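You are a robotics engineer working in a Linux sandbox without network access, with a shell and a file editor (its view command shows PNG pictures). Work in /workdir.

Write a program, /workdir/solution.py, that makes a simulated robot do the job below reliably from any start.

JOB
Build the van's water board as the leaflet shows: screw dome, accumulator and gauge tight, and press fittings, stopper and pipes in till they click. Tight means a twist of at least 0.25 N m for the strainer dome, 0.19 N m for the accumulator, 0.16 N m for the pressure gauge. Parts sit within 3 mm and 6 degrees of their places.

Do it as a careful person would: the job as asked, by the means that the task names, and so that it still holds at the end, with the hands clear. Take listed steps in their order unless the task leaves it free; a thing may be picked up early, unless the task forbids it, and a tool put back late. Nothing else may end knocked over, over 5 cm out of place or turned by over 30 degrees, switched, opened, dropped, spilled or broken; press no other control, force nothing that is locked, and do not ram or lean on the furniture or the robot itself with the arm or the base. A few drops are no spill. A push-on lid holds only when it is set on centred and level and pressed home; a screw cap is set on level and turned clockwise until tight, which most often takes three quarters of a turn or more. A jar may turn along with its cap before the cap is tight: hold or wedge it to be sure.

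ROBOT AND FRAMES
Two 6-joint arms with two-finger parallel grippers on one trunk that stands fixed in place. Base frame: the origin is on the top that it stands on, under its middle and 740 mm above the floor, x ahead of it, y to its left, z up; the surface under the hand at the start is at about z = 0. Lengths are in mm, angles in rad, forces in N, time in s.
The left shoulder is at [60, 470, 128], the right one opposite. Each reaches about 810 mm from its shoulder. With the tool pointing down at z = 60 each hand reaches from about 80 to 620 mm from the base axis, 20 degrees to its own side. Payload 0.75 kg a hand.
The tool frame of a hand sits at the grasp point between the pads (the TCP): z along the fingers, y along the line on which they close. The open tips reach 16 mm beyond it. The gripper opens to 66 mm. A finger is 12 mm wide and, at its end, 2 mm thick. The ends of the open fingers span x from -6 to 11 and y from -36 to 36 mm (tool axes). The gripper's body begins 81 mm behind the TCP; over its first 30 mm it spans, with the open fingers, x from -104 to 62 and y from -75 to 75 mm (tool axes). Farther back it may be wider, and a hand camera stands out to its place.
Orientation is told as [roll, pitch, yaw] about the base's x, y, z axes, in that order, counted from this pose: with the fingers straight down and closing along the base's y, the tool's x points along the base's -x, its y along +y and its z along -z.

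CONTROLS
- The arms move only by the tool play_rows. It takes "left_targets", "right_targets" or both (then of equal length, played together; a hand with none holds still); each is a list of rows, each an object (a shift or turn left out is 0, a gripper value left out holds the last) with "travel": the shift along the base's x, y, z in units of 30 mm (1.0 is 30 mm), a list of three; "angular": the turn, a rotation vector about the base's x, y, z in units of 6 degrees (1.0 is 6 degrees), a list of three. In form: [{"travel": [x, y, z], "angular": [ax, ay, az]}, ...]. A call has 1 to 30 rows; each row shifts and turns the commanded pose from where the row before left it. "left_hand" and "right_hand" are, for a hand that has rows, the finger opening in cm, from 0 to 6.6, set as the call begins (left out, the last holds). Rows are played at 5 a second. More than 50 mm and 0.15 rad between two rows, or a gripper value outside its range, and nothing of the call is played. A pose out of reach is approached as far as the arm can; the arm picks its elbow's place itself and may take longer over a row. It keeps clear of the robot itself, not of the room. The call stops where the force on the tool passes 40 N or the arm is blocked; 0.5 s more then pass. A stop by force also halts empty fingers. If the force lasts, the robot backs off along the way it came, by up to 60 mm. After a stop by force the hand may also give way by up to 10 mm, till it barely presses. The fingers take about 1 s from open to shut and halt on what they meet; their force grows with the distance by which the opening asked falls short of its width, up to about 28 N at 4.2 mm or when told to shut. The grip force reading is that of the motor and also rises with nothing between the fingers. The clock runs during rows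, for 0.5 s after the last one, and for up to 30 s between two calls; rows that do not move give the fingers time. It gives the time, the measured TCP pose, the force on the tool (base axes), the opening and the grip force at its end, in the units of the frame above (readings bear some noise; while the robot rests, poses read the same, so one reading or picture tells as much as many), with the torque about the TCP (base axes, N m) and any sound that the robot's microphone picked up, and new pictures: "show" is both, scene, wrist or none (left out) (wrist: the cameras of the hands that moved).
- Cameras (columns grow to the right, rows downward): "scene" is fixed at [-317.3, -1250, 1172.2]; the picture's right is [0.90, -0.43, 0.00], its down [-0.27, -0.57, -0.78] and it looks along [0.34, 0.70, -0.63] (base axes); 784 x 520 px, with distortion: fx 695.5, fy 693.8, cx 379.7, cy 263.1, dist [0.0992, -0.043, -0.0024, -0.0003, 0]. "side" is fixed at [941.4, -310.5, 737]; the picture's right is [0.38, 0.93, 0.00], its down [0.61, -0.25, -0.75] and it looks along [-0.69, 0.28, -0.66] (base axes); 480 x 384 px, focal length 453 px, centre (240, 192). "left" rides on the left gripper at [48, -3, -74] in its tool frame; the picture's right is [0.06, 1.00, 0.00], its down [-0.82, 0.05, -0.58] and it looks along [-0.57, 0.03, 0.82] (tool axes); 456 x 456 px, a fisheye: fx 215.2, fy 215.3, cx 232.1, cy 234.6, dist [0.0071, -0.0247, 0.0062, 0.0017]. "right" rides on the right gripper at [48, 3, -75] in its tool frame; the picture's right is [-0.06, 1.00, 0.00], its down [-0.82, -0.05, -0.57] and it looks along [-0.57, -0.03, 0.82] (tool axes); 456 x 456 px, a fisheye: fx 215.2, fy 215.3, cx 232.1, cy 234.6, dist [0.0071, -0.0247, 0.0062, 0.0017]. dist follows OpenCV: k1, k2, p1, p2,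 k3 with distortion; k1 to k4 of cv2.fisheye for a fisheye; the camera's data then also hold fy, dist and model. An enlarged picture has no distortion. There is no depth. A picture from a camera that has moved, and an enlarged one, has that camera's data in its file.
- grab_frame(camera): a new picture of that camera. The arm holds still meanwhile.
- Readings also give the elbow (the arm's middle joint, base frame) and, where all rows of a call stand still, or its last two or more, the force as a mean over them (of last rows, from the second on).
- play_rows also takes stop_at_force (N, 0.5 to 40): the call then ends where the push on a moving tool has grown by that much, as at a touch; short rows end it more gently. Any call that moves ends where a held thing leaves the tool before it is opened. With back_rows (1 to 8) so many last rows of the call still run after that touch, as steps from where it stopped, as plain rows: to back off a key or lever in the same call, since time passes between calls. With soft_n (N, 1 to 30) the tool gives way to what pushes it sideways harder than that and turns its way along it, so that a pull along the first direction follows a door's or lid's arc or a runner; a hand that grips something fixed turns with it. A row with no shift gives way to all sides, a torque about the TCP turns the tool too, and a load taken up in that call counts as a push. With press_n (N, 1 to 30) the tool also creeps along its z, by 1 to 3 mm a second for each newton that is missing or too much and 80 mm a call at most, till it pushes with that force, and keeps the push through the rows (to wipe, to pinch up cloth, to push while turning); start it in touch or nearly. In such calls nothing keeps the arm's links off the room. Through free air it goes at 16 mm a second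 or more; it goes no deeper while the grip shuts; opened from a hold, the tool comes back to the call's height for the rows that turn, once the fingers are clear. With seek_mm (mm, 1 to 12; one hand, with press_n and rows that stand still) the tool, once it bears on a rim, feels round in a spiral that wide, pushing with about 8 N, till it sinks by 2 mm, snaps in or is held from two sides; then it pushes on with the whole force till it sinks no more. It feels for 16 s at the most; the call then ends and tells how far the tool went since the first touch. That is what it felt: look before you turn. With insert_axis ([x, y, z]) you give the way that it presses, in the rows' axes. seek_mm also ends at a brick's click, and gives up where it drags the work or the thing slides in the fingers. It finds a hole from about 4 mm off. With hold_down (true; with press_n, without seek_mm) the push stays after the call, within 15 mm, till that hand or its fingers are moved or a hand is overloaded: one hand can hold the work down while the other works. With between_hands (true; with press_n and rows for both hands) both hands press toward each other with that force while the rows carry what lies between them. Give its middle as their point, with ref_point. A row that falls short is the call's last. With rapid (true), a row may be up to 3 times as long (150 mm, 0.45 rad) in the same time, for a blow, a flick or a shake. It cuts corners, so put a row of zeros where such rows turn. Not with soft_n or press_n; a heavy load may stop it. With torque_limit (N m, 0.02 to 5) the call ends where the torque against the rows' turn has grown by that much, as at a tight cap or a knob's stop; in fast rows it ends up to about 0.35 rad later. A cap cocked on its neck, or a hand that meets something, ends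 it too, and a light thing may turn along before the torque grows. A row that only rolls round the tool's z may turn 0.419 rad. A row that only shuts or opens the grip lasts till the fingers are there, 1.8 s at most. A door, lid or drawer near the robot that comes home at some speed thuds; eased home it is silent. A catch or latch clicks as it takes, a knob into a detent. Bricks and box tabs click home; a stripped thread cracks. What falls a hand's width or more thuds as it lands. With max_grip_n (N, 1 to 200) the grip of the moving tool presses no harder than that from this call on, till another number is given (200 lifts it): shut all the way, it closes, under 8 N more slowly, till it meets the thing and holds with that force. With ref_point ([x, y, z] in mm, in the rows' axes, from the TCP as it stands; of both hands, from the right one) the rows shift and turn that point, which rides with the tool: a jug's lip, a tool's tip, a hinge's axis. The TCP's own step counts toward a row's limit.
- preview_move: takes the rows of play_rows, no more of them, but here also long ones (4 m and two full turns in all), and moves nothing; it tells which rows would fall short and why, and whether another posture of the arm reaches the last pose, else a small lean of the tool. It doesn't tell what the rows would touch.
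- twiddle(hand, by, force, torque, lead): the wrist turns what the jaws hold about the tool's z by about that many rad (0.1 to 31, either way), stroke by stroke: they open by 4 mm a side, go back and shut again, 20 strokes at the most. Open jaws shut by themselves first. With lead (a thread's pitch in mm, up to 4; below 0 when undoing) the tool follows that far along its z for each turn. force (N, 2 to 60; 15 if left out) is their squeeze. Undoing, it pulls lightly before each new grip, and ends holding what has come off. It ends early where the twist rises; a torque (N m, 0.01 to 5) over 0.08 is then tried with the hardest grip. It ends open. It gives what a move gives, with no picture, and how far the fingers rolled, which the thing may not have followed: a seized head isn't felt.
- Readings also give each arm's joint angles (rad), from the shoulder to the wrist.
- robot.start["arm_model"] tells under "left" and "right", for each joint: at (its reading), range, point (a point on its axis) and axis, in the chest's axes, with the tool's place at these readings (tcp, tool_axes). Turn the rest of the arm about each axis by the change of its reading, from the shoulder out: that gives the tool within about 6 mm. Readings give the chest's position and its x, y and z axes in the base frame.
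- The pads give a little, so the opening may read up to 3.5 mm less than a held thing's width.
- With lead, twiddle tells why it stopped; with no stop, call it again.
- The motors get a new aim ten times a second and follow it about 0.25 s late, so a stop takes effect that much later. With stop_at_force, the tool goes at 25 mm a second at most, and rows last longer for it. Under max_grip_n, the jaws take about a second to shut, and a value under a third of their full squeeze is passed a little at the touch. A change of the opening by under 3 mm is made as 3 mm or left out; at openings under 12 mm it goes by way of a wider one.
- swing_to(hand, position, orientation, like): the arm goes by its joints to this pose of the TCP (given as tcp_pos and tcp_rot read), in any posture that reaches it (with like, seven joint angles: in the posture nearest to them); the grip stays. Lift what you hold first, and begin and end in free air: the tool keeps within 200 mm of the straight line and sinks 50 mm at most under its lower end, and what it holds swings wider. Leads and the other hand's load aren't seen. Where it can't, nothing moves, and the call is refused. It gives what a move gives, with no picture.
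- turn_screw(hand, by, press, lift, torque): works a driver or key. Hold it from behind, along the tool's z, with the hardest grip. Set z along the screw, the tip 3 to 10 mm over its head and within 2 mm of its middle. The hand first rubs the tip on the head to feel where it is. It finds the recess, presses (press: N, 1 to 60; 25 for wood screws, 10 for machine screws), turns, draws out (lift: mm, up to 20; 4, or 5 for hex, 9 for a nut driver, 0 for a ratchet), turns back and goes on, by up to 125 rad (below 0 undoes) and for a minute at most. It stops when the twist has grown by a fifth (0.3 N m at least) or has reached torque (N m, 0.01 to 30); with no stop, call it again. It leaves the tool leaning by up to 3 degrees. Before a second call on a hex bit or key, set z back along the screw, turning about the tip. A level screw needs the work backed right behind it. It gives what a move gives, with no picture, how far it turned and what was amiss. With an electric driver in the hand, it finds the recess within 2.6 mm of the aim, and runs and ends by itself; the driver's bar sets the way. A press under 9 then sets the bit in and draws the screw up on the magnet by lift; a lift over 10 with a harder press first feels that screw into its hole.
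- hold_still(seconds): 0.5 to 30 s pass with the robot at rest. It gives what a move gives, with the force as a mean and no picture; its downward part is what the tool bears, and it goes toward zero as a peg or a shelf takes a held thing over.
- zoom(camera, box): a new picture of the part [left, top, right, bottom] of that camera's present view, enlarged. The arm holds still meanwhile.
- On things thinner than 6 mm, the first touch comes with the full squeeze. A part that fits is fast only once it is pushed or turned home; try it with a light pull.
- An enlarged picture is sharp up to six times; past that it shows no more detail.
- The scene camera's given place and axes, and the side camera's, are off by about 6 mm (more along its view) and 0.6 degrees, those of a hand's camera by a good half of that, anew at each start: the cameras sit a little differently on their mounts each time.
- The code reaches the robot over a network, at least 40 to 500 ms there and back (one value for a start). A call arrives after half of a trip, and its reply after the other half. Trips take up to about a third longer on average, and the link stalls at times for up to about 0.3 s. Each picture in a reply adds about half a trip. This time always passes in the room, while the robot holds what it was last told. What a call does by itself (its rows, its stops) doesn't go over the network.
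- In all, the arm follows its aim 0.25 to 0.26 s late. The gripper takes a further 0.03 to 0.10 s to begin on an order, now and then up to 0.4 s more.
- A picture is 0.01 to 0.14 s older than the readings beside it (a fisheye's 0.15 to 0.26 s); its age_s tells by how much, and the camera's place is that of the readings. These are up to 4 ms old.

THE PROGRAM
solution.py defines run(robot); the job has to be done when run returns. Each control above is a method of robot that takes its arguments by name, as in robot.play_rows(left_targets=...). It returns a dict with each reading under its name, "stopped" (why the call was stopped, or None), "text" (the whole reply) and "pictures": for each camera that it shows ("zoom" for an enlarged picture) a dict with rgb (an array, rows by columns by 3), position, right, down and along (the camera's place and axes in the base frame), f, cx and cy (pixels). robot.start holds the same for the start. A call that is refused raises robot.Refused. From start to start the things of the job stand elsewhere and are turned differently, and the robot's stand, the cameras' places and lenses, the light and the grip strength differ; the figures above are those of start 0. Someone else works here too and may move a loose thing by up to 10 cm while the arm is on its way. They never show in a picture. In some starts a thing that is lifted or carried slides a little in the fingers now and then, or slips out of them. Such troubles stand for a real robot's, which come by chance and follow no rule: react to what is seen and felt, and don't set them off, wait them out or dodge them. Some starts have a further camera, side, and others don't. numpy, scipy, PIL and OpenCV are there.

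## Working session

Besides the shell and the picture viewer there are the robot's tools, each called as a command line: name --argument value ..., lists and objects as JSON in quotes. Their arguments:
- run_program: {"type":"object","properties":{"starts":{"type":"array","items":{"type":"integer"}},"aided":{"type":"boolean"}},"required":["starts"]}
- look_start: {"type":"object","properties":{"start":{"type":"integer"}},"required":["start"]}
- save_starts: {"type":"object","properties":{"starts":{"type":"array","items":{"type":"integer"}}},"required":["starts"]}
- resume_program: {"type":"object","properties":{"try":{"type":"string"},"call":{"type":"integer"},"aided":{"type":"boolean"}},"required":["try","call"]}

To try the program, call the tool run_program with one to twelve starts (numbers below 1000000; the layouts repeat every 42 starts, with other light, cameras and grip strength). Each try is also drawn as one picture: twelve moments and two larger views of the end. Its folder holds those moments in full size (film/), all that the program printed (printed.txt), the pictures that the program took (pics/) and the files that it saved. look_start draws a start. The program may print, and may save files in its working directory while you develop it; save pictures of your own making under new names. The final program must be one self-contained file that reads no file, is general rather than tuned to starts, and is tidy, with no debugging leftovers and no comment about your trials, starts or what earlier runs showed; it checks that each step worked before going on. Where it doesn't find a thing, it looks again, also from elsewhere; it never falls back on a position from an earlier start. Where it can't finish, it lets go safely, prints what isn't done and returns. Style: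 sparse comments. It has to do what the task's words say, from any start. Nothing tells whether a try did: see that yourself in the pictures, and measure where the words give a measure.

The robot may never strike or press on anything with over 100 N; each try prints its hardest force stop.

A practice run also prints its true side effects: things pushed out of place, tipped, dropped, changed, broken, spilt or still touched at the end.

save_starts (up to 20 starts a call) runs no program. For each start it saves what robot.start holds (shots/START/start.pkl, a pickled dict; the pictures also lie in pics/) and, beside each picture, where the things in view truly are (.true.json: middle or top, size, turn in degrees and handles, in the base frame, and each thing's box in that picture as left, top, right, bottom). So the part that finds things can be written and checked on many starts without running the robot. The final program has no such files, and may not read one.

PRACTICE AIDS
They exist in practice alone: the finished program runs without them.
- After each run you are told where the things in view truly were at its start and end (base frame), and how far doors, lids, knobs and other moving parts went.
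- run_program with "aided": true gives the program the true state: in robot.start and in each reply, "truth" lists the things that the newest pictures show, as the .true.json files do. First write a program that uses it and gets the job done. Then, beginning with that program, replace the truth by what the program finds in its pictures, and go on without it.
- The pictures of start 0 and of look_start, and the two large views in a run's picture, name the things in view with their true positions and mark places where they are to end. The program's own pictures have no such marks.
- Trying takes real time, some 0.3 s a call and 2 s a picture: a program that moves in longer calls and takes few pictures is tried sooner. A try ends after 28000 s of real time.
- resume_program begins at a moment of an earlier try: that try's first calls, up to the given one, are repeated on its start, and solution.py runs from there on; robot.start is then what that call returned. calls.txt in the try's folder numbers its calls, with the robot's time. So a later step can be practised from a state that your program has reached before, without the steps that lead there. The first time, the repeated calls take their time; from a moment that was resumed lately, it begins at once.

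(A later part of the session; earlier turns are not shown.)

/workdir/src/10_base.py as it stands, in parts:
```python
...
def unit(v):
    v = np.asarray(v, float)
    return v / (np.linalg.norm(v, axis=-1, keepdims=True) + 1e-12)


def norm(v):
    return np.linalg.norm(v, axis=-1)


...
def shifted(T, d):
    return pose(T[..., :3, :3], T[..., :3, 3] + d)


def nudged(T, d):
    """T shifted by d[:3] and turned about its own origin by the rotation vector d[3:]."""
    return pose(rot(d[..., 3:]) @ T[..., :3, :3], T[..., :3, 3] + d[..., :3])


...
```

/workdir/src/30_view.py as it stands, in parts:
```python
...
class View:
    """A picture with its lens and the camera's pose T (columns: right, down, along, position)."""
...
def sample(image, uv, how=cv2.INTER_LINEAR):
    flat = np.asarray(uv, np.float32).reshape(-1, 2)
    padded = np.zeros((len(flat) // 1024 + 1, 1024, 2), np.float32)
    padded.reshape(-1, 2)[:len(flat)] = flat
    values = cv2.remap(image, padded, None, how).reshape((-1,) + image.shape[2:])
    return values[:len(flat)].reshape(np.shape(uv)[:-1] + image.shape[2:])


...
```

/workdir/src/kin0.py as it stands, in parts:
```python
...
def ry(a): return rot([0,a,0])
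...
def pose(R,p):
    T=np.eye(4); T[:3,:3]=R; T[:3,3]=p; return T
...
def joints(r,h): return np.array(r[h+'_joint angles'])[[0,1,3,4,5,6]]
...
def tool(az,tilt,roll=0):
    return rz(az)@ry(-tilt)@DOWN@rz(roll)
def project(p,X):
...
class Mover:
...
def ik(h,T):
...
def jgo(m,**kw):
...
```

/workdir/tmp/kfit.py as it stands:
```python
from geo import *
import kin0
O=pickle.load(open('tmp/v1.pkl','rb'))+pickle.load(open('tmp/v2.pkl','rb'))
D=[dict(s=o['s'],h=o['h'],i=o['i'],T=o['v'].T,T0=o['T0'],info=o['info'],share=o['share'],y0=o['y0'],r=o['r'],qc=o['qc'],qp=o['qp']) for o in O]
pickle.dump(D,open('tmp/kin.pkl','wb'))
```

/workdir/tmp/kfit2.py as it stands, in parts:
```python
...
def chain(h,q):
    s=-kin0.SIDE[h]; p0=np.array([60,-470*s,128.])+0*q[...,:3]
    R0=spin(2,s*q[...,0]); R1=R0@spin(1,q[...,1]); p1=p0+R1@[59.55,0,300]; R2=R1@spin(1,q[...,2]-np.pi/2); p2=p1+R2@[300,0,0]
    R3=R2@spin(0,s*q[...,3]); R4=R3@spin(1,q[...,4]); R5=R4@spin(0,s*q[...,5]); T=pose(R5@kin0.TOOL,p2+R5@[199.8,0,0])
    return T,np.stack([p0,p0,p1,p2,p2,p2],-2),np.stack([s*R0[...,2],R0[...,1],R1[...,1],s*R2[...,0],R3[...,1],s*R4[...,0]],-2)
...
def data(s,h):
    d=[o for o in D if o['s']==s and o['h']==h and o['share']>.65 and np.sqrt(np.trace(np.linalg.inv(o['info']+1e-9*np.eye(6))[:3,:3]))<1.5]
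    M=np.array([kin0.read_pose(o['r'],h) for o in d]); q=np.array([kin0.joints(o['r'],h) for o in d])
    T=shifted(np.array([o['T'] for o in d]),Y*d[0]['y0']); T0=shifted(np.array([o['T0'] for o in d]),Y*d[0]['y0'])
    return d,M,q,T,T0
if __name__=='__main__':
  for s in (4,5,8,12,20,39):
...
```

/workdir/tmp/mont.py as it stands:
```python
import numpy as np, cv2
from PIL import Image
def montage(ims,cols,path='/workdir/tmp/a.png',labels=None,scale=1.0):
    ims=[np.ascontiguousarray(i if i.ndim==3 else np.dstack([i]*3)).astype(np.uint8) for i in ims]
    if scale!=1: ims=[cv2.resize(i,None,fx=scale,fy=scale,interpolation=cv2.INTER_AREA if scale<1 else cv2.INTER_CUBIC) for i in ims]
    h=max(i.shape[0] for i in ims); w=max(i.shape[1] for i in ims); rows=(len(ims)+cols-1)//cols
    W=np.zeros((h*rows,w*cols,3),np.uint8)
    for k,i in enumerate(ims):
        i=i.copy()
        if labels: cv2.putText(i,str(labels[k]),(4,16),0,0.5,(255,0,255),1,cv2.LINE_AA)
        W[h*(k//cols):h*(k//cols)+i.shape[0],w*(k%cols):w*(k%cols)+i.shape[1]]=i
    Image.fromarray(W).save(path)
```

```bash
cd /workdir; python3 - <<'EOF'
import pickle,sys
sys.path[:0]=['tmp']
pickle.dump({},open('tmp/P1.pkl','wb'))
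import geo
P,F=pickle.load(open('tmp/P.pkl','rb')); pickle.dump({k:float(v) for k,v in P.items()},open('tmp/P1.pkl','wb'))
pickle.dump({k:G[0].T for k,G in F.items()},open('tmp/fixT.pkl','wb'))
EOF
export OMP_NUM_THREADS=1 OPENBLAS_NUM_THREADS=1; python3 tmp/loc1.py tmp/v1.pkl 4 5 8 >/dev/null & python3 tmp/loc1.py tmp/v2.pkl 12 20 39 |tail -2; wait; python3 tmp/kfit.py;python3 tmp/kfit2.py | sed 's/\. / /g; s/  */ /g'
```

```text
39 left [84 91 88 87 90 90 88 92 89 86 84 91 87 90 90 88 92 90 94 84 74 84 80 77 89 85 82 65 85 71 70 86 89 91 89 90 89 92 89] 0.18 0.08
39 right [90 88 94 84 89 93 86 89 93 82 85 86 88 83 82 83 88 87 78 91 87 83 84 92 87 80 88 84 90 90 77 89 91 91 91 88 91 87 92] 0.17 0.08
4 left 28 0 [0.3 0.3 0.4 1.3 2.2 1.1] 4 left 28 1 [0.3 0.3 0.3 1.1 2 1.2] 4 left 28 3 [0.3 0.3 0.3 1.1 1.8 1.1] 
 off [ -1 0 13 -2 -18 -89.] mount [-1.6 -0.5 2.3] [7 1 8.] flex [ 0 -2 -4 -4 0.] bl [ 0 1 0 -0 -0 -0 -0 -0.] base [-3.5 -0.7 -0.4]
4 right 34 0 [0.4 0.5 0.5 1.4 2.2 1.6] 4 right 34 1 [0.3 0.4 0.5 1.5 1.6 1.6] 4 right 34 3 [0.3 0.4 0.5 1.4 1.4 1.6] 
 off [ -9 -0 12 38 75 -42.] mount [-0.7 -2.8 -5.3] [ 0 5 -4.] flex [-0 -4 -6 -4 28.] bl [ 1 0 -0 0 -0 0 -0 -0.] base [13.9 -3.3 -2.3]
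5 left 33 0 [0.3 0.3 0.4 1.1 1.7 0.7] 5 left 33 1 [0.3 0.3 0.4 0.9 1.6 0.7] 5 left 33 3 [0.3 0.3 0.4 0.9 1.5 0.6] 
 off [ -4 2 -16 12 58 -38.] mount [-2.5 -2.9 5.3] [2 2 4.] flex [ 0 2 -2 -6 12.] bl [-0 0 -0 -0 -0 -0 -0 -0.] base [ 9.1 0.7 -2.1]
5 right 34 0 [0.3 0.7 0.4 1 1.6 0.9] 5 right 34 1 [0.3 0.6 0.4 0.9 1.5 0.9] 5 right 34 3 [0.3 0.6 0.3 0.8 1.4 1 ] 
 off [ -1 3 -18 9 -4 -52.] mount [ 3.8 0.4 -3.4] [-1 -2 -5.] flex [ 0 1 -0 -5 -4.] bl [-1 0 -0 -0 -0 -0 -0 0.] base [-4 -0.6 -2.4]
8 left 27 0 [0.5 0.4 0.6 1.9 1.9 1.8] 8 left 27 1 [0.5 0.4 0.6 1.8 2 1.8] 8 left 27 3 [0.5 0.5 0.6 1.6 1.8 1.6] 
 off [-1 5 -8 -3 0 38.] mount [ 1.5 1.5 -3.2] [-1 2 -4.] flex [-0 1 -5 2 25.] bl [ 0 -1 -0 -0 -1 -0 -0 -1.] base [-1.3 -0.3 -0.8]
8 right 34 0 [0.6 0.9 0.9 1.5 2.6 1.1] 8 right 34 1 [0.6 0.9 0.8 1.8 2.1 1 ] 8 right 34 3 [0.6 0.8 0.8 1.5 2.1 1.1] 
 off [ 25 -2 -8 -79 -1 -12.] mount [ 3.8 1 -4.3] [ 5 8 -1.] flex [ 1 3 -2 6 18.] bl [ 1 -2 -1 -1 0 1 -0 0.] base [ 0.9 4.2 -0.4]
12 left 23 0 [0.5 0.3 0.5 2.3 1.8 1.5] 12 left 23 1 [0.5 0.3 0.5 1.4 1.9 1.2] 12 left 23 3 [0.4 0.3 0.5 1.3 1.9 1.2] 
 off [ 1 5 1 -15 -10 -31.] mount [ 1.2 1.2 -2 ] [ 3 -3 3.] flex [ 0 -1 -10 -4 -27.] bl [ 1 0 0 0 0 0 -0 0.] base [-4.6 -1.9 -1.8]
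12 right 36 0 [0.4 0.7 0.9 3.2 3.1 1.2] 12 right 36 1 [0.4 0.7 0.9 2.9 2.4 1.2] 12 right 36 3 [0.4 0.7 0.8 2.4 2.5 1.2] 
 off [ 5 -6 2 -17 1 -52.] mount [-2.4 -1.3 1.5] [ 3 5 -5.] flex [ 1 0 0 -12 5.] bl [-2 1 -0 -1 -0 0 -1 -0.] base [ 0.7 2 -1.1]
20 left 36 0 [0.3 0.3 0.3 1.5 1 1.1] 20 left 36 1 [0.3 0.3 0.2 1.2 1 1 ] 20 left 36 3 [0.3 0.3 0.2 1.2 0.9 1 ] 
 off [ -3 5 -3 10 -19 -8.] mount [2.7 0.6 2.5] [ 9 -2 1.] flex [-0 -1 -4 -0 23.] bl [ 0 -0 0 -0 -0 -0 0 0.] base [-5.4 0.4 -1.3]
20 right 33 0 [0.3 0.5 0.7 1.3 1.8 1.4] 20 right 33 1 [0.3 0.5 0.6 1.2 1.7 1.5] 20 right 33 3 [0.3 0.5 0.6 1.1 1.5 1.5] 
 off [-25 -7 -22 90 5 -27.] mount [ 3.5 -1.7 -7.5] [ 0 0 -3.] flex [ -0 5 -4 -13 -2.] bl [-0 1 -0 -0 -1 -0 0 -0.] base [ 2.2 -4.9 -1.6]
39 left 29 0 [0.2 0.3 0.3 1.6 1.8 1 ] 39 left 29 1 [0.3 0.2 0.3 1.6 1.6 0.9] 39 left 29 3 [0.2 0.2 0.3 1.6 1.5 0.9] 
 off [ 17 2 -14 -60 -16 10.] mount [-1.7 1.5 -1.7] [ 3 -5 -1.] flex [ 0 3 2 -1 -13.] bl [ 0 -0 -0 0 -0 0 0 0.] base [-4 -3.1 -0.9]
39 right 36 0 [0.2 0.5 0.5 1 1.4 0.9] 39 right 36 1 [0.2 0.5 0.5 0.9 1.3 0.8] 39 right 36 3 [0.2 0.5 0.5 0.9 1.1 0.7] 
 off [ 5 2 3 -16 18 19.] mount [ 1.2 -0.9 0.4] [-1 4 2.] flex [ 0 -3 -1 6 -17.] bl [-1 -1 -0 0 -0 -0 -0 -0.] base [ 1.7 1.5 -1.6]
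```

```bash
cd /workdir
cat >> tmp/kfit2.py <<'EOF'
def calib(s,h):
    d,M,q,T,T0=data(s,h); mount=(inv(M)@T0); F=chain(h,q)[0]
    def res(x):
        P=shifted(chain(h,q+x[:6])[0],x[12:15])@nudged(np.eye(4),x[6:12])@inv(F)@T0
        return np.r_[(gap(T@inv(mount),P@inv(mount))*[1,1,1,300,300,300]).ravel(),x*np.r_[[10]*6,.1,.1,.1,30,30,30,.1,.1,.1]]
    x=least_squares(res,np.zeros(15),loss='soft_l1',x_scale='jac').x
    m=nudged(mount[0],gap(mount,mount[0]).mean(0))
    return x,nudged(np.eye(4),x[6:12])@m,d[0]['y0']
EOF
cat src/kin0.py > solution.py; cat >> solution.py <<'EOF'
def run(robot):
    m=Mover(robot); LOG=[]
    p=robot.start['pictures']['scene']; c=np.array([330,250,300.]); d=p['position']-c; az=np.arctan2(d[1],d[0]); el=np.arcsin(d[2]/np.linalg.norm(d))
    for roll in (0,1,2,3):
        R=tool(az,el,roll*np.pi/2); q=ik('left',pose(R,c+60*R[:,2]))
        if q is None: print('no',roll); continue
        r=jgo(m,left=q,left_hand=6.6 if roll<2 else 2.4)
        u,v=project(p,c-20*R[:,2]); LOG.append(('grip',r,robot.zoom(camera='scene',box=[int(u-150),int(v-100),int(u+150),int(v+100)])['pictures']['zoom']))
    def look(tag,c,dist,az,tilt,half):
        for roll in (0,1.5,-1.5,3):
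            R=tool(az,tilt,roll)@ry(0.607); a=R@[-.57,0,.82]; q=ik('left',pose(R,np.array(c)-dist*a-R@[48,-3,-74]))
            if q is not None and q[4]>.3: break
        else: print('no',tag); return
        r=jgo(m,left=q,left_hand=6.6)
        LOG.append((tag,r,robot.zoom(camera='left',box=[232-half,234-half,232+half,234+half])['pictures']['zoom']))
    for az in (0,1.5,-1.5): look('screen',[492,399,15],270,az,.7,45)
    look('screen',[492,399,15],230,3.1,.3,50)
    look('gauge',[452,290,30],260,-1.5,.8,45)
    look('acc',[292,324,36],260,1.2,.2,75)
    look('dome',[202,363,34],240,2.8,.5,50)
    look('dome',[202,363,34],240,1.5,.7,50)
    for cam,box in (('scene',[0,0,784,520]),('side',[0,0,480,384])): LOG.append((cam,r,robot.zoom(camera=cam,box=box)['pictures']['zoom']))
    pickle.dump(LOG,open('log.pkl','wb'))
EOF
```

```text
(no output)
```

run_program --starts '[5]' --aided true

```text
start 5: the program ran to its end; ended at 61 s after 29 calls; force stops 0; side effects: none; picture: runs/010_start5/film.png
truly, at the start (base frame, mm): dome seal middle [325.0, 230.0, 19.0], turned -90.0 degrees; strainer screen middle [492.0, 399.0, 15.0], turned 90.0 degrees; strainer dome middle [202.0, 363.0, 34.0], turned -20.0 degrees; accumulator middle [292.0, 324.0, 36.0], turned -106.0 degrees; pressure gauge middle [452.0, 290.0, 32.0], turned 88.0 degrees; check fitting middle [439.0, -243.0, 21.0], turned 137.0 degrees; pipe tail middle [380.0, -320.0, 49.0], turned -90.0 degrees; check fitting middle [303.0, -364.0, 21.0], turned -11.0 degrees; pipe tail middle [380.0, -390.0, 49.0], turned -90.0 degrees; check fitting middle [439.0, -407.0, 21.0], turned -177.0 degrees; pipe tail middle [380.0, -250.0, 49.0], turned -90.0 degrees; port stopper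 middle [195.0, -277.0, 20.0], turned 46.0 degrees; manifold plate middle [340.0, -20.0, 36.0], turned -90.0 degrees; water kit board middle [330.0, -20.0, 15.0], turned -90.0 degrees; water board leaflet middle [610.0, 5.0, 133.0], turned -90.0 degrees
truly, at the end (base frame, mm): dome seal middle [325.0, 230.0, 19.0], turned -90.0 degrees; strainer screen middle [492.0, 399.0, 15.0], turned 90.0 degrees; strainer dome middle [202.0, 363.0, 34.0], turned -20.0 degrees; accumulator middle [292.0, 324.0, 36.0], turned -106.0 degrees; pressure gauge middle [452.0, 290.0, 32.0], turned 88.0 degrees; check fitting middle [439.0, -243.0, 21.0], turned 137.0 degrees; pipe tail middle [380.0, -320.0, 49.0], turned -90.0 degrees; check fitting middle [303.0, -364.0, 21.0], turned -11.0 degrees; pipe tail middle [380.0, -390.0, 49.0], turned -90.0 degrees; check fitting middle [439.0, -407.0, 21.0], turned -177.0 degrees; pipe tail middle [380.0, -250.0, 49.0], turned -90.0 degrees; port stopper middle [195.0, -277.0, 20.0], turned 46.0 degrees; manifold plate middle [340.0, -20.0, 36.0], turned -90.0 degrees; water kit board middle [330.0, -20.0, 15.0], turned -90.0 degrees; water board leaflet middle [610.0, 5.0, 133.0], turned -90.0 degrees
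```

```bash
cd /workdir; cat > tmp/grip.py <<'EOF'
from kfit2 import *
L=pickle.load(open('runs/010_start5/log.pkl','rb')); x,mount,y0=calib(5,'left'); FT=pickle.load(open('tmp/fixT.pkl','rb'))
ims=[]; GV=[]
for k,(tag,r,p) in enumerate(L[:4]):
    if tag!='grip': continue
    T=shifted(chain('left',kin0.joints(r,'left')+x[:6])[0],x[12:15]-Y*y0); v=View(p); v.T=inv(T)@FT[5,'scene']; GV.append((v,r['left_grip_width']))
    ax=1 if abs(v.eye[0])>abs(v.eye[1]) else 0
    a=np.arange(-130,130,1/3); z=np.arange(-230,30,1/3); P=a[None,:,None]*np.eye(3)[ax]+z[:,None,None]*Z
    im=(np.clip(sample(v.rgb,v.project(P))/255,0,1)**.6*255).astype(np.uint8)
    for g in range(-220,140,20):
        for gz in range(-220,40,20): cv2.circle(im,((g+130)*3,(gz+230)*3),1,(255,0,0),-1)
        cv2.putText(im,str(g),((g+130)*3-12,775),0,.4,(255,0,0)); cv2.putText(im,str(g),(0,(g+230)*3+3),0,.4,(255,0,0))
    ims.append(im); print(v.eye.round())
if __name__=='__main__':
    montage(ims,2)
    montage([l[2]['rgb'] for l in L[4:-2]],4,'tmp/b.png')
EOF
python3 tmp/grip.py
```

```text
[-667.   40.  -51.]
[ 34. 666. -69.]
[663. -25. -63.]
[ -23. -663.  -44.]
```

View /workdir/tmp/a.png

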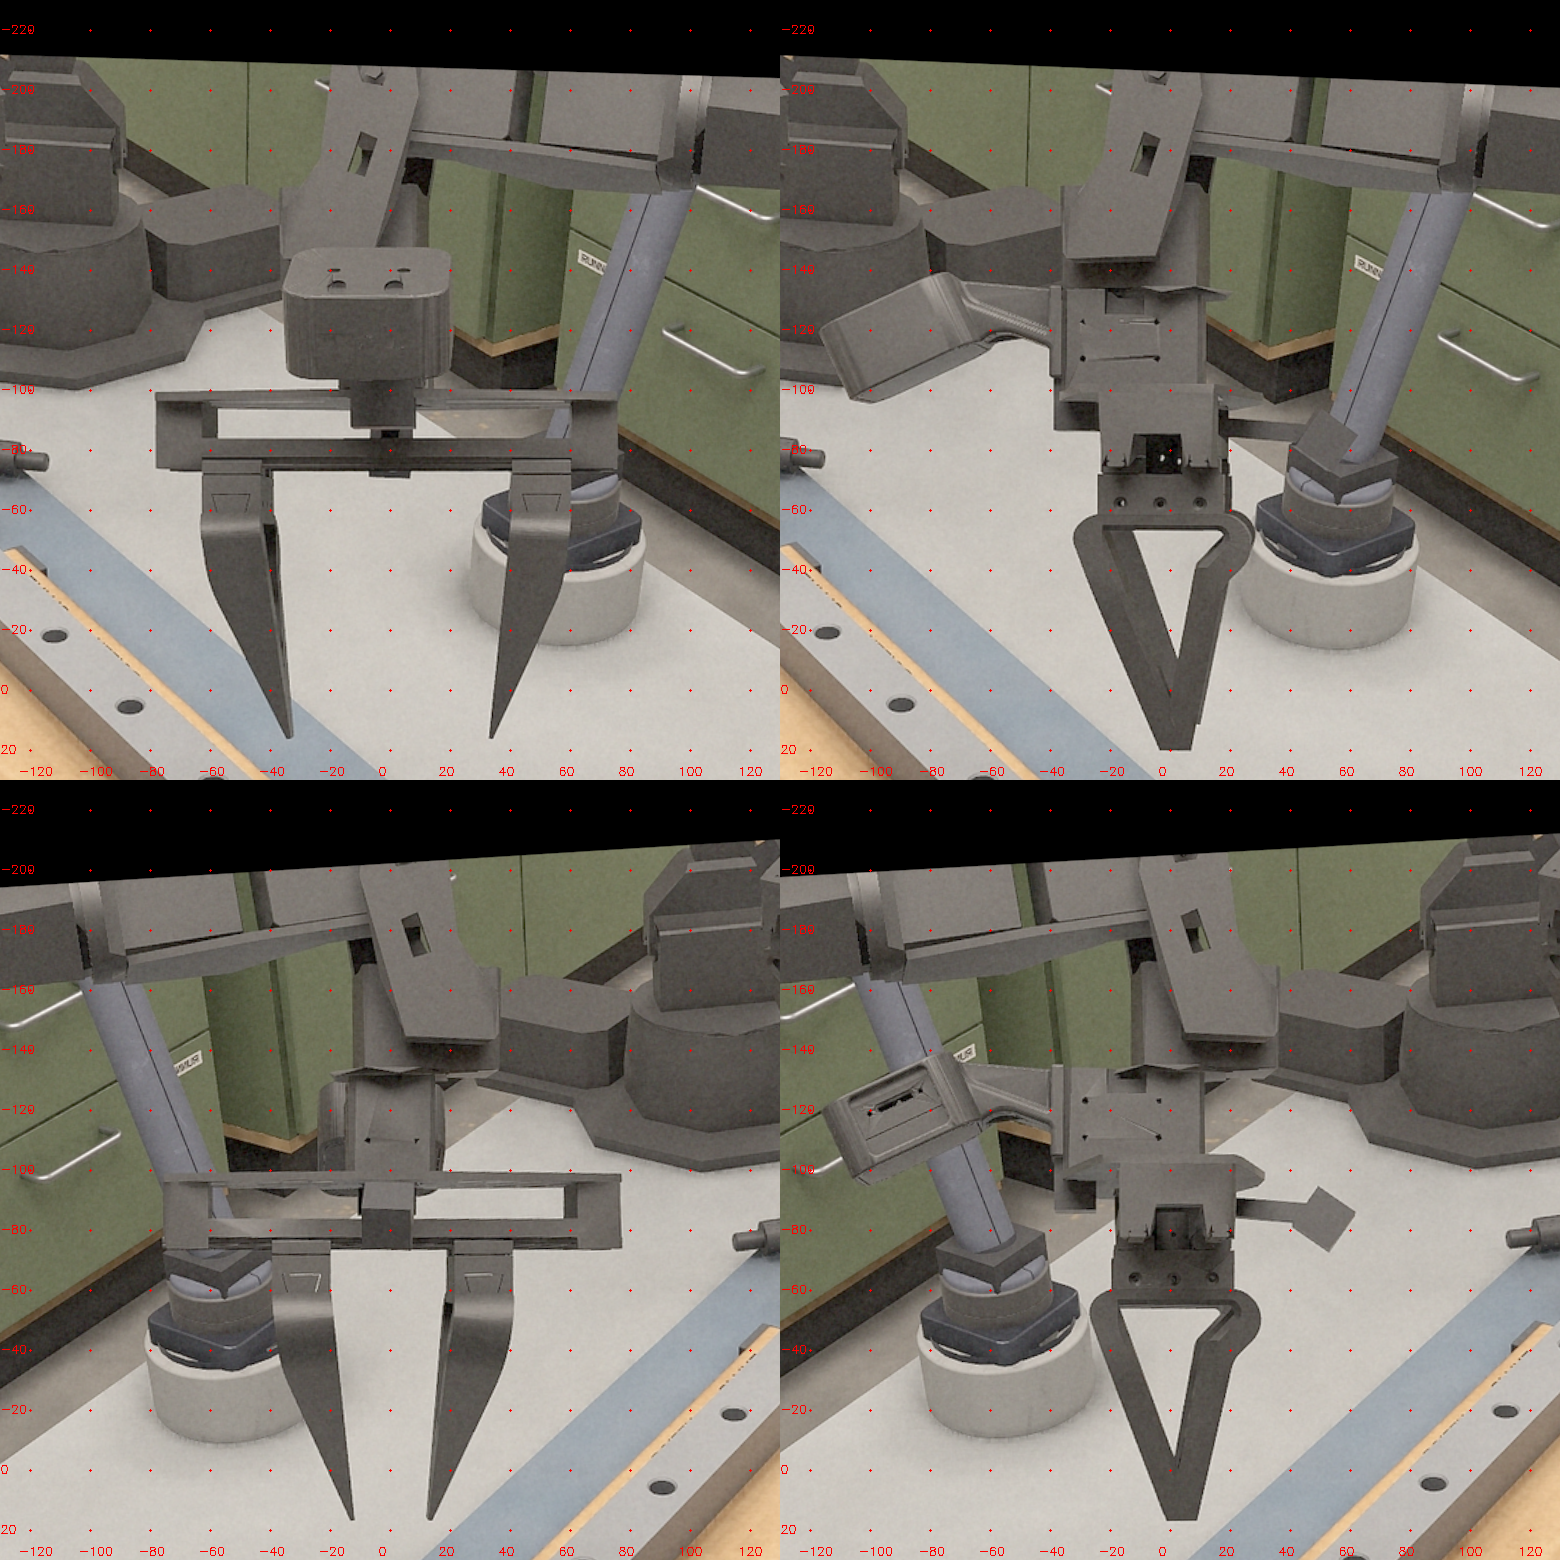

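View /workdir/tmp/b.png

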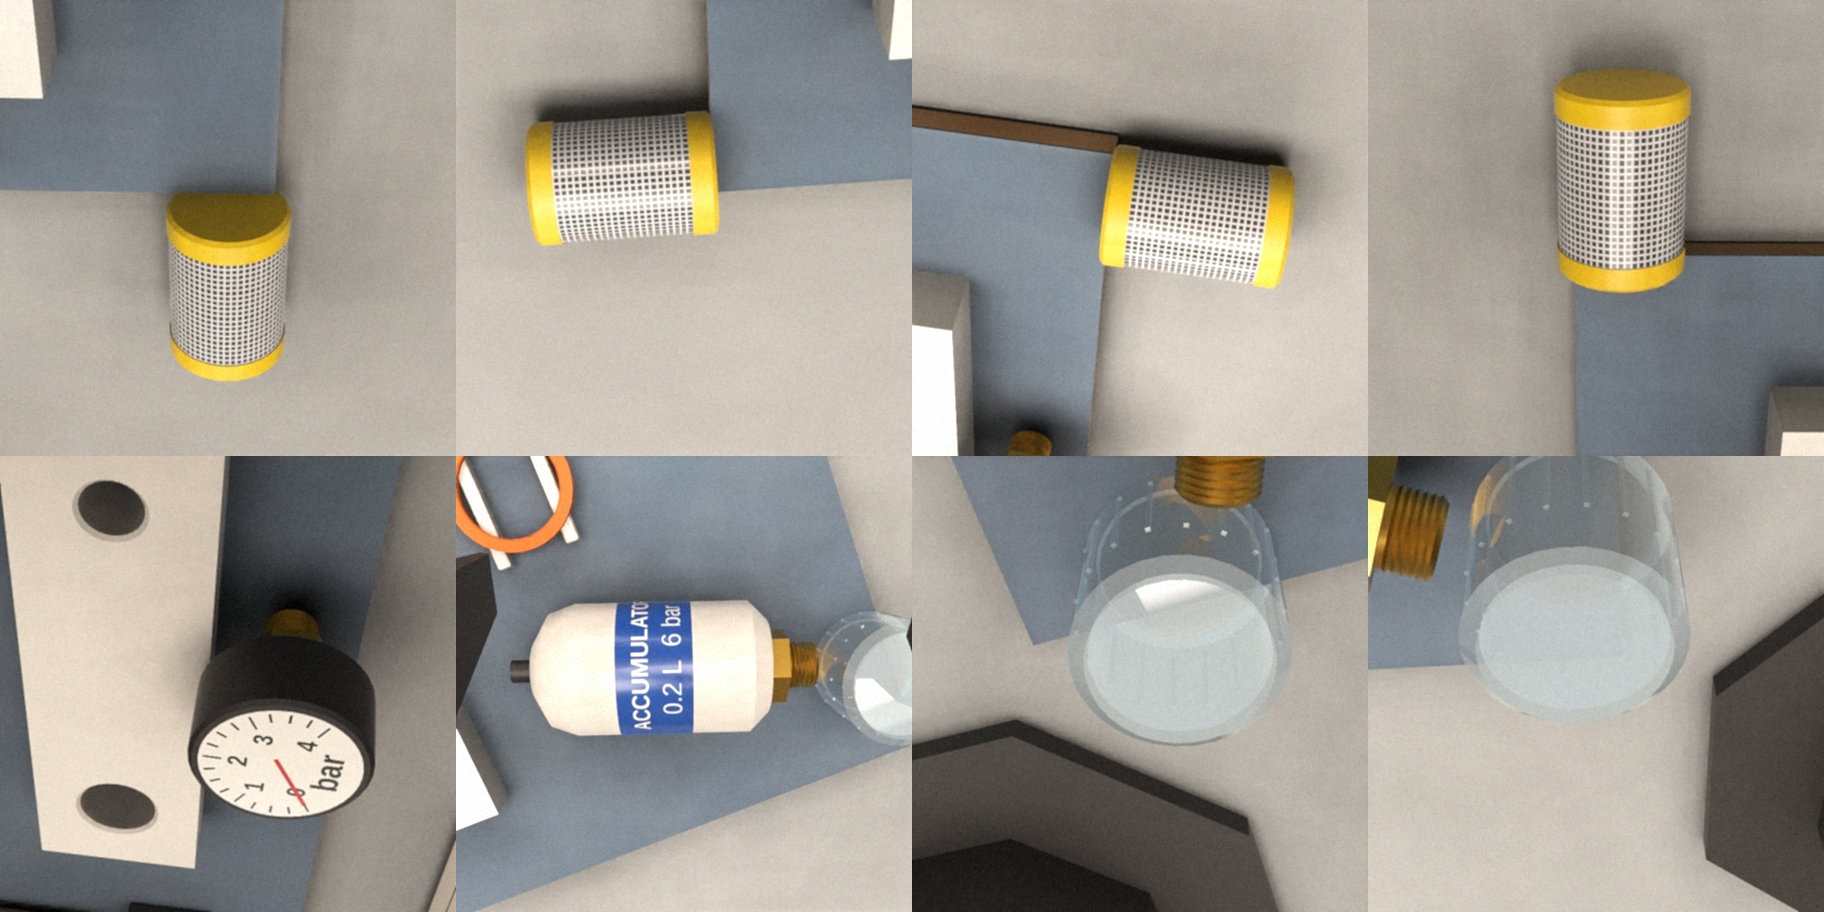

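```bash
cd /workdir; cat > tmp/misc.py <<'EOF'
from kfit2 import *
O=pickle.load(open('tmp/v1.pkl','rb'))
def mosaic(views,x0,x1,y0,y1,z,s,f=None):
    xs=np.arange(x1,x0,-s); ys=np.arange(y1,y0,-s); P=np.stack(np.broadcast_arrays(xs[:,None],ys[None,:],float(z)),-1)
    if f: P=f(P)
    A=[]
    for v in views:
        uv=v.project(P); a=sample(v.rgb,uv).astype(np.float16); a[(sample(v.usable,uv)<1)|(unit(v.eye-P)[...,2]<.5*(f is None))]=np.nan; A.append(a)
    im=np.nan_to_num(np.nanmedian(A,0)).astype(np.uint8)
    for x in range(-200,800,50):
        for y in range(-700,700,50): cv2.circle(im,(int((y1-y)/s),int((x1-x)/s)),1,(255,0,0),-1); cv2.putText(im,str(y),(int((y1-y)/s)-10,10),0,.25,(255,0,0))
        cv2.putText(im,str(x),(0,int((x1-x)/s)+3),0,.3,(255,0,0))
    return im
V=[o['v'] for o in O if o['s']==5 and o['share']>.7 and o['i']<38]
import warnings; warnings.simplefilter('ignore')
montage([mosaic(V,-150,760,-720,760,0,2)],1,scale=2)
L=pickle.load(open('runs/010_start5/log.pkl','rb'))
montage([L[-2][2]['rgb'],cv2.resize(L[-1][2]['rgb'],None,fx=1.35,fy=1.35)],2,'tmp/b.png')
EOF
python3 tmp/misc.py
```

```text
(no output)
```

View /workdir/tmp/a.png

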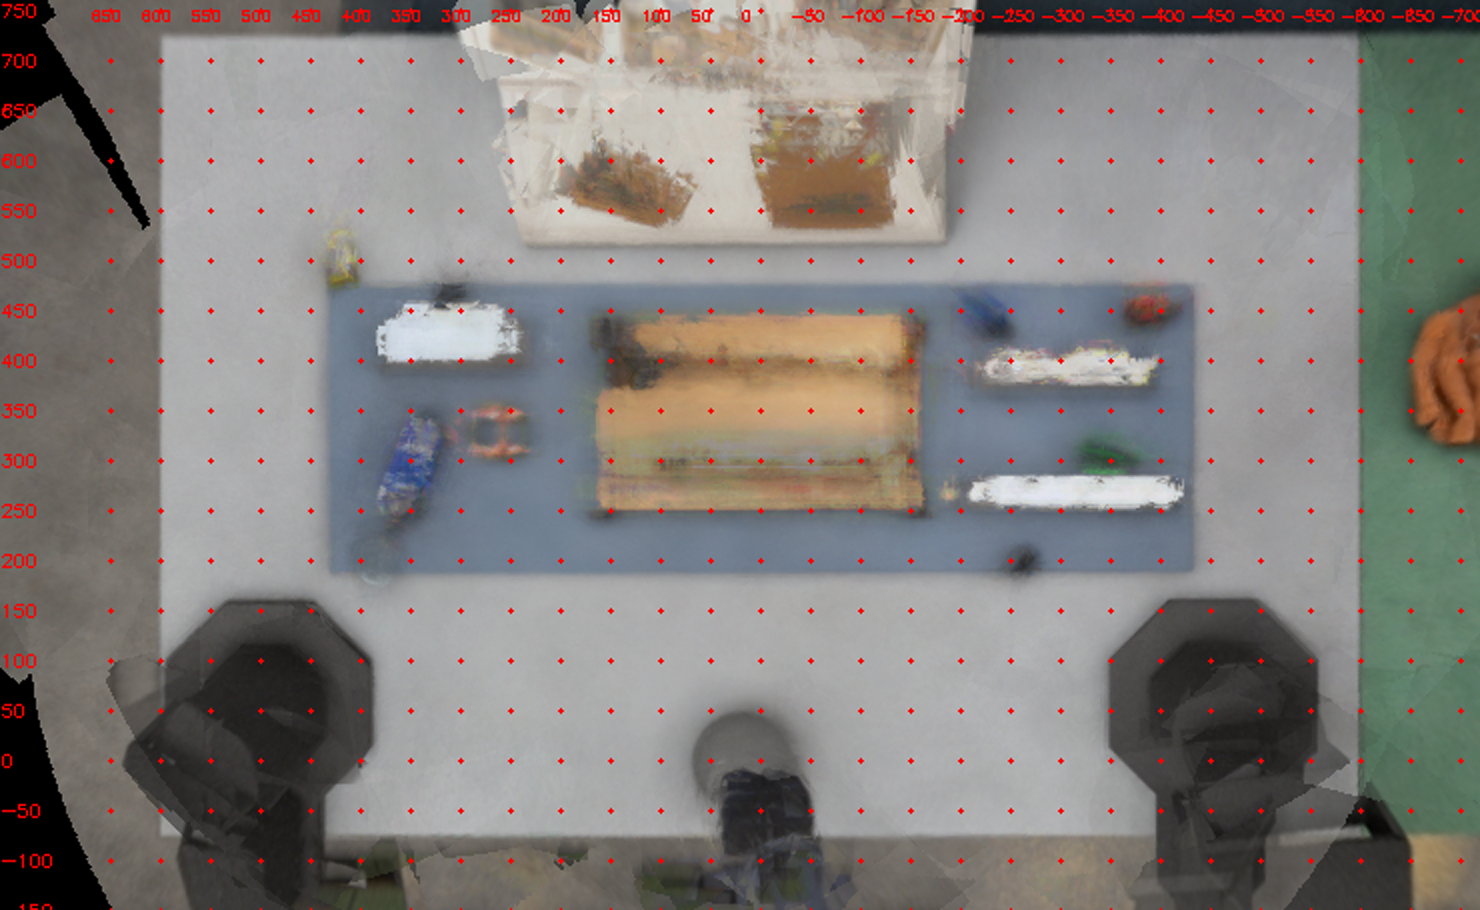

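View /workdir/tmp/b.png

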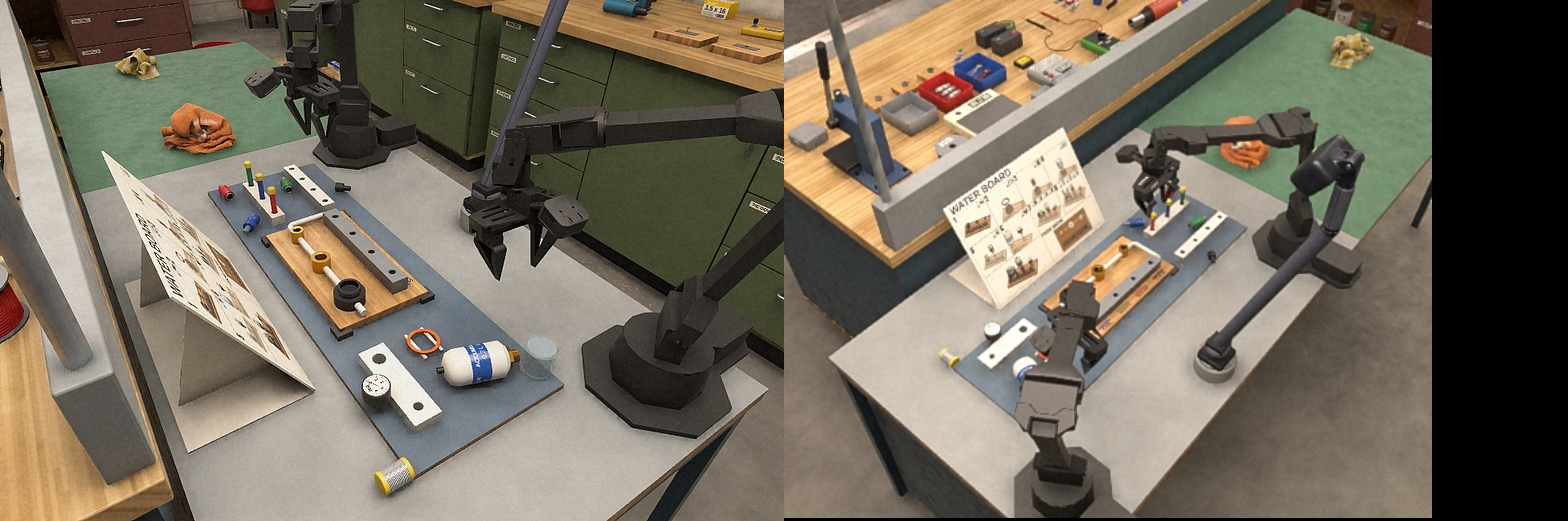

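```bash
cd /workdir && ls -la . src tmp | head -120
```

```text
.:
total 44
drwxr-xr-x  8 agent agent 4096 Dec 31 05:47 .
drwxr-xr-x 22 root  root  4096 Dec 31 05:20 ..
drwxr-xr-x  2 agent agent 4096 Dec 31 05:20 pics
drwxr-xr-x 16 agent agent 4096 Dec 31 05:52 runs
drwxr-xr-x 47 agent agent 4096 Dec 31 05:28 shots
-rw-r--r--  1 agent agent 5569 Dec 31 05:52 solution.py
drwxr-xr-x  2 agent agent 4096 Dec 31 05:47 src
drwxr-xr-x  3 agent agent 4096 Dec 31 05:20 start0
drwxr-xr-x  2 agent agent 4096 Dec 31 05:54 tmp

src:
total 36
drwxr-xr-x 2 agent agent 4096 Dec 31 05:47 .
drwxr-xr-x 8 agent agent 4096 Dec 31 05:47 ..
-rw-r--r-- 1 agent agent 2312 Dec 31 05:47 10_base.py
-rw-r--r-- 1 agent agent 6367 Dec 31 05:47 20_shapes.py
-rw-r--r-- 1 agent agent 7780 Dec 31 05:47 30_view.py
-rw-r--r-- 1 agent agent 4113 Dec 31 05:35 kin0.py

tmp:
total 522152
drwxr-xr-x 2 agent agent      4096 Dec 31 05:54 .
drwxr-xr-x 8 agent agent      4096 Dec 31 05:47 ..
-rw-r--r-- 1 agent agent 136072444 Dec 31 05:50 P.pkl
-rw-r--r-- 1 agent agent      1033 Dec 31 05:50 P1.pkl
-rw-r--r-- 1 agent agent   1299864 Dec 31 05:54 a.png
-rw-r--r-- 1 agent agent   1225013 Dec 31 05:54 b.png
-rw-r--r-- 1 agent agent      3098 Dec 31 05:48 ba.py
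-rw-r--r-- 1 agent agent       913 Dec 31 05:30 cam.py
-rw-r--r-- 1 agent agent      1129 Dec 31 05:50 fixT.pkl
-rw-r--r-- 1 agent agent      1019 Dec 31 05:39 follow.py
-rw-r--r-- 1 agent agent      5054 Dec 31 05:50 geo.py
-rw-r--r-- 1 agent agent       987 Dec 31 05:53 grip.py
-rw-r--r-- 1 agent agent       290 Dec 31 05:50 kfit.py
-rw-r--r-- 1 agent agent      2710 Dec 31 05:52 kfit2.py
-rw-r--r-- 1 agent agent   1460297 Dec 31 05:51 kin.pkl
-rw-r--r-- 1 agent agent      1348 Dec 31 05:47 loc1.py
-rw-r--r-- 1 agent agent      2586 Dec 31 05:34 meas.py
-rw-r--r-- 1 agent agent      1055 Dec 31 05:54 misc.py
-rw-r--r-- 1 agent agent       743 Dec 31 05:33 mont.py
-rw-r--r-- 1 agent agent   3700419 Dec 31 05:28 sides.png
-rw-r--r-- 1 agent agent 195421983 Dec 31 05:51 v1.pkl
-rw-r--r-- 1 agent agent 195421694 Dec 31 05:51 v2.pkl
```

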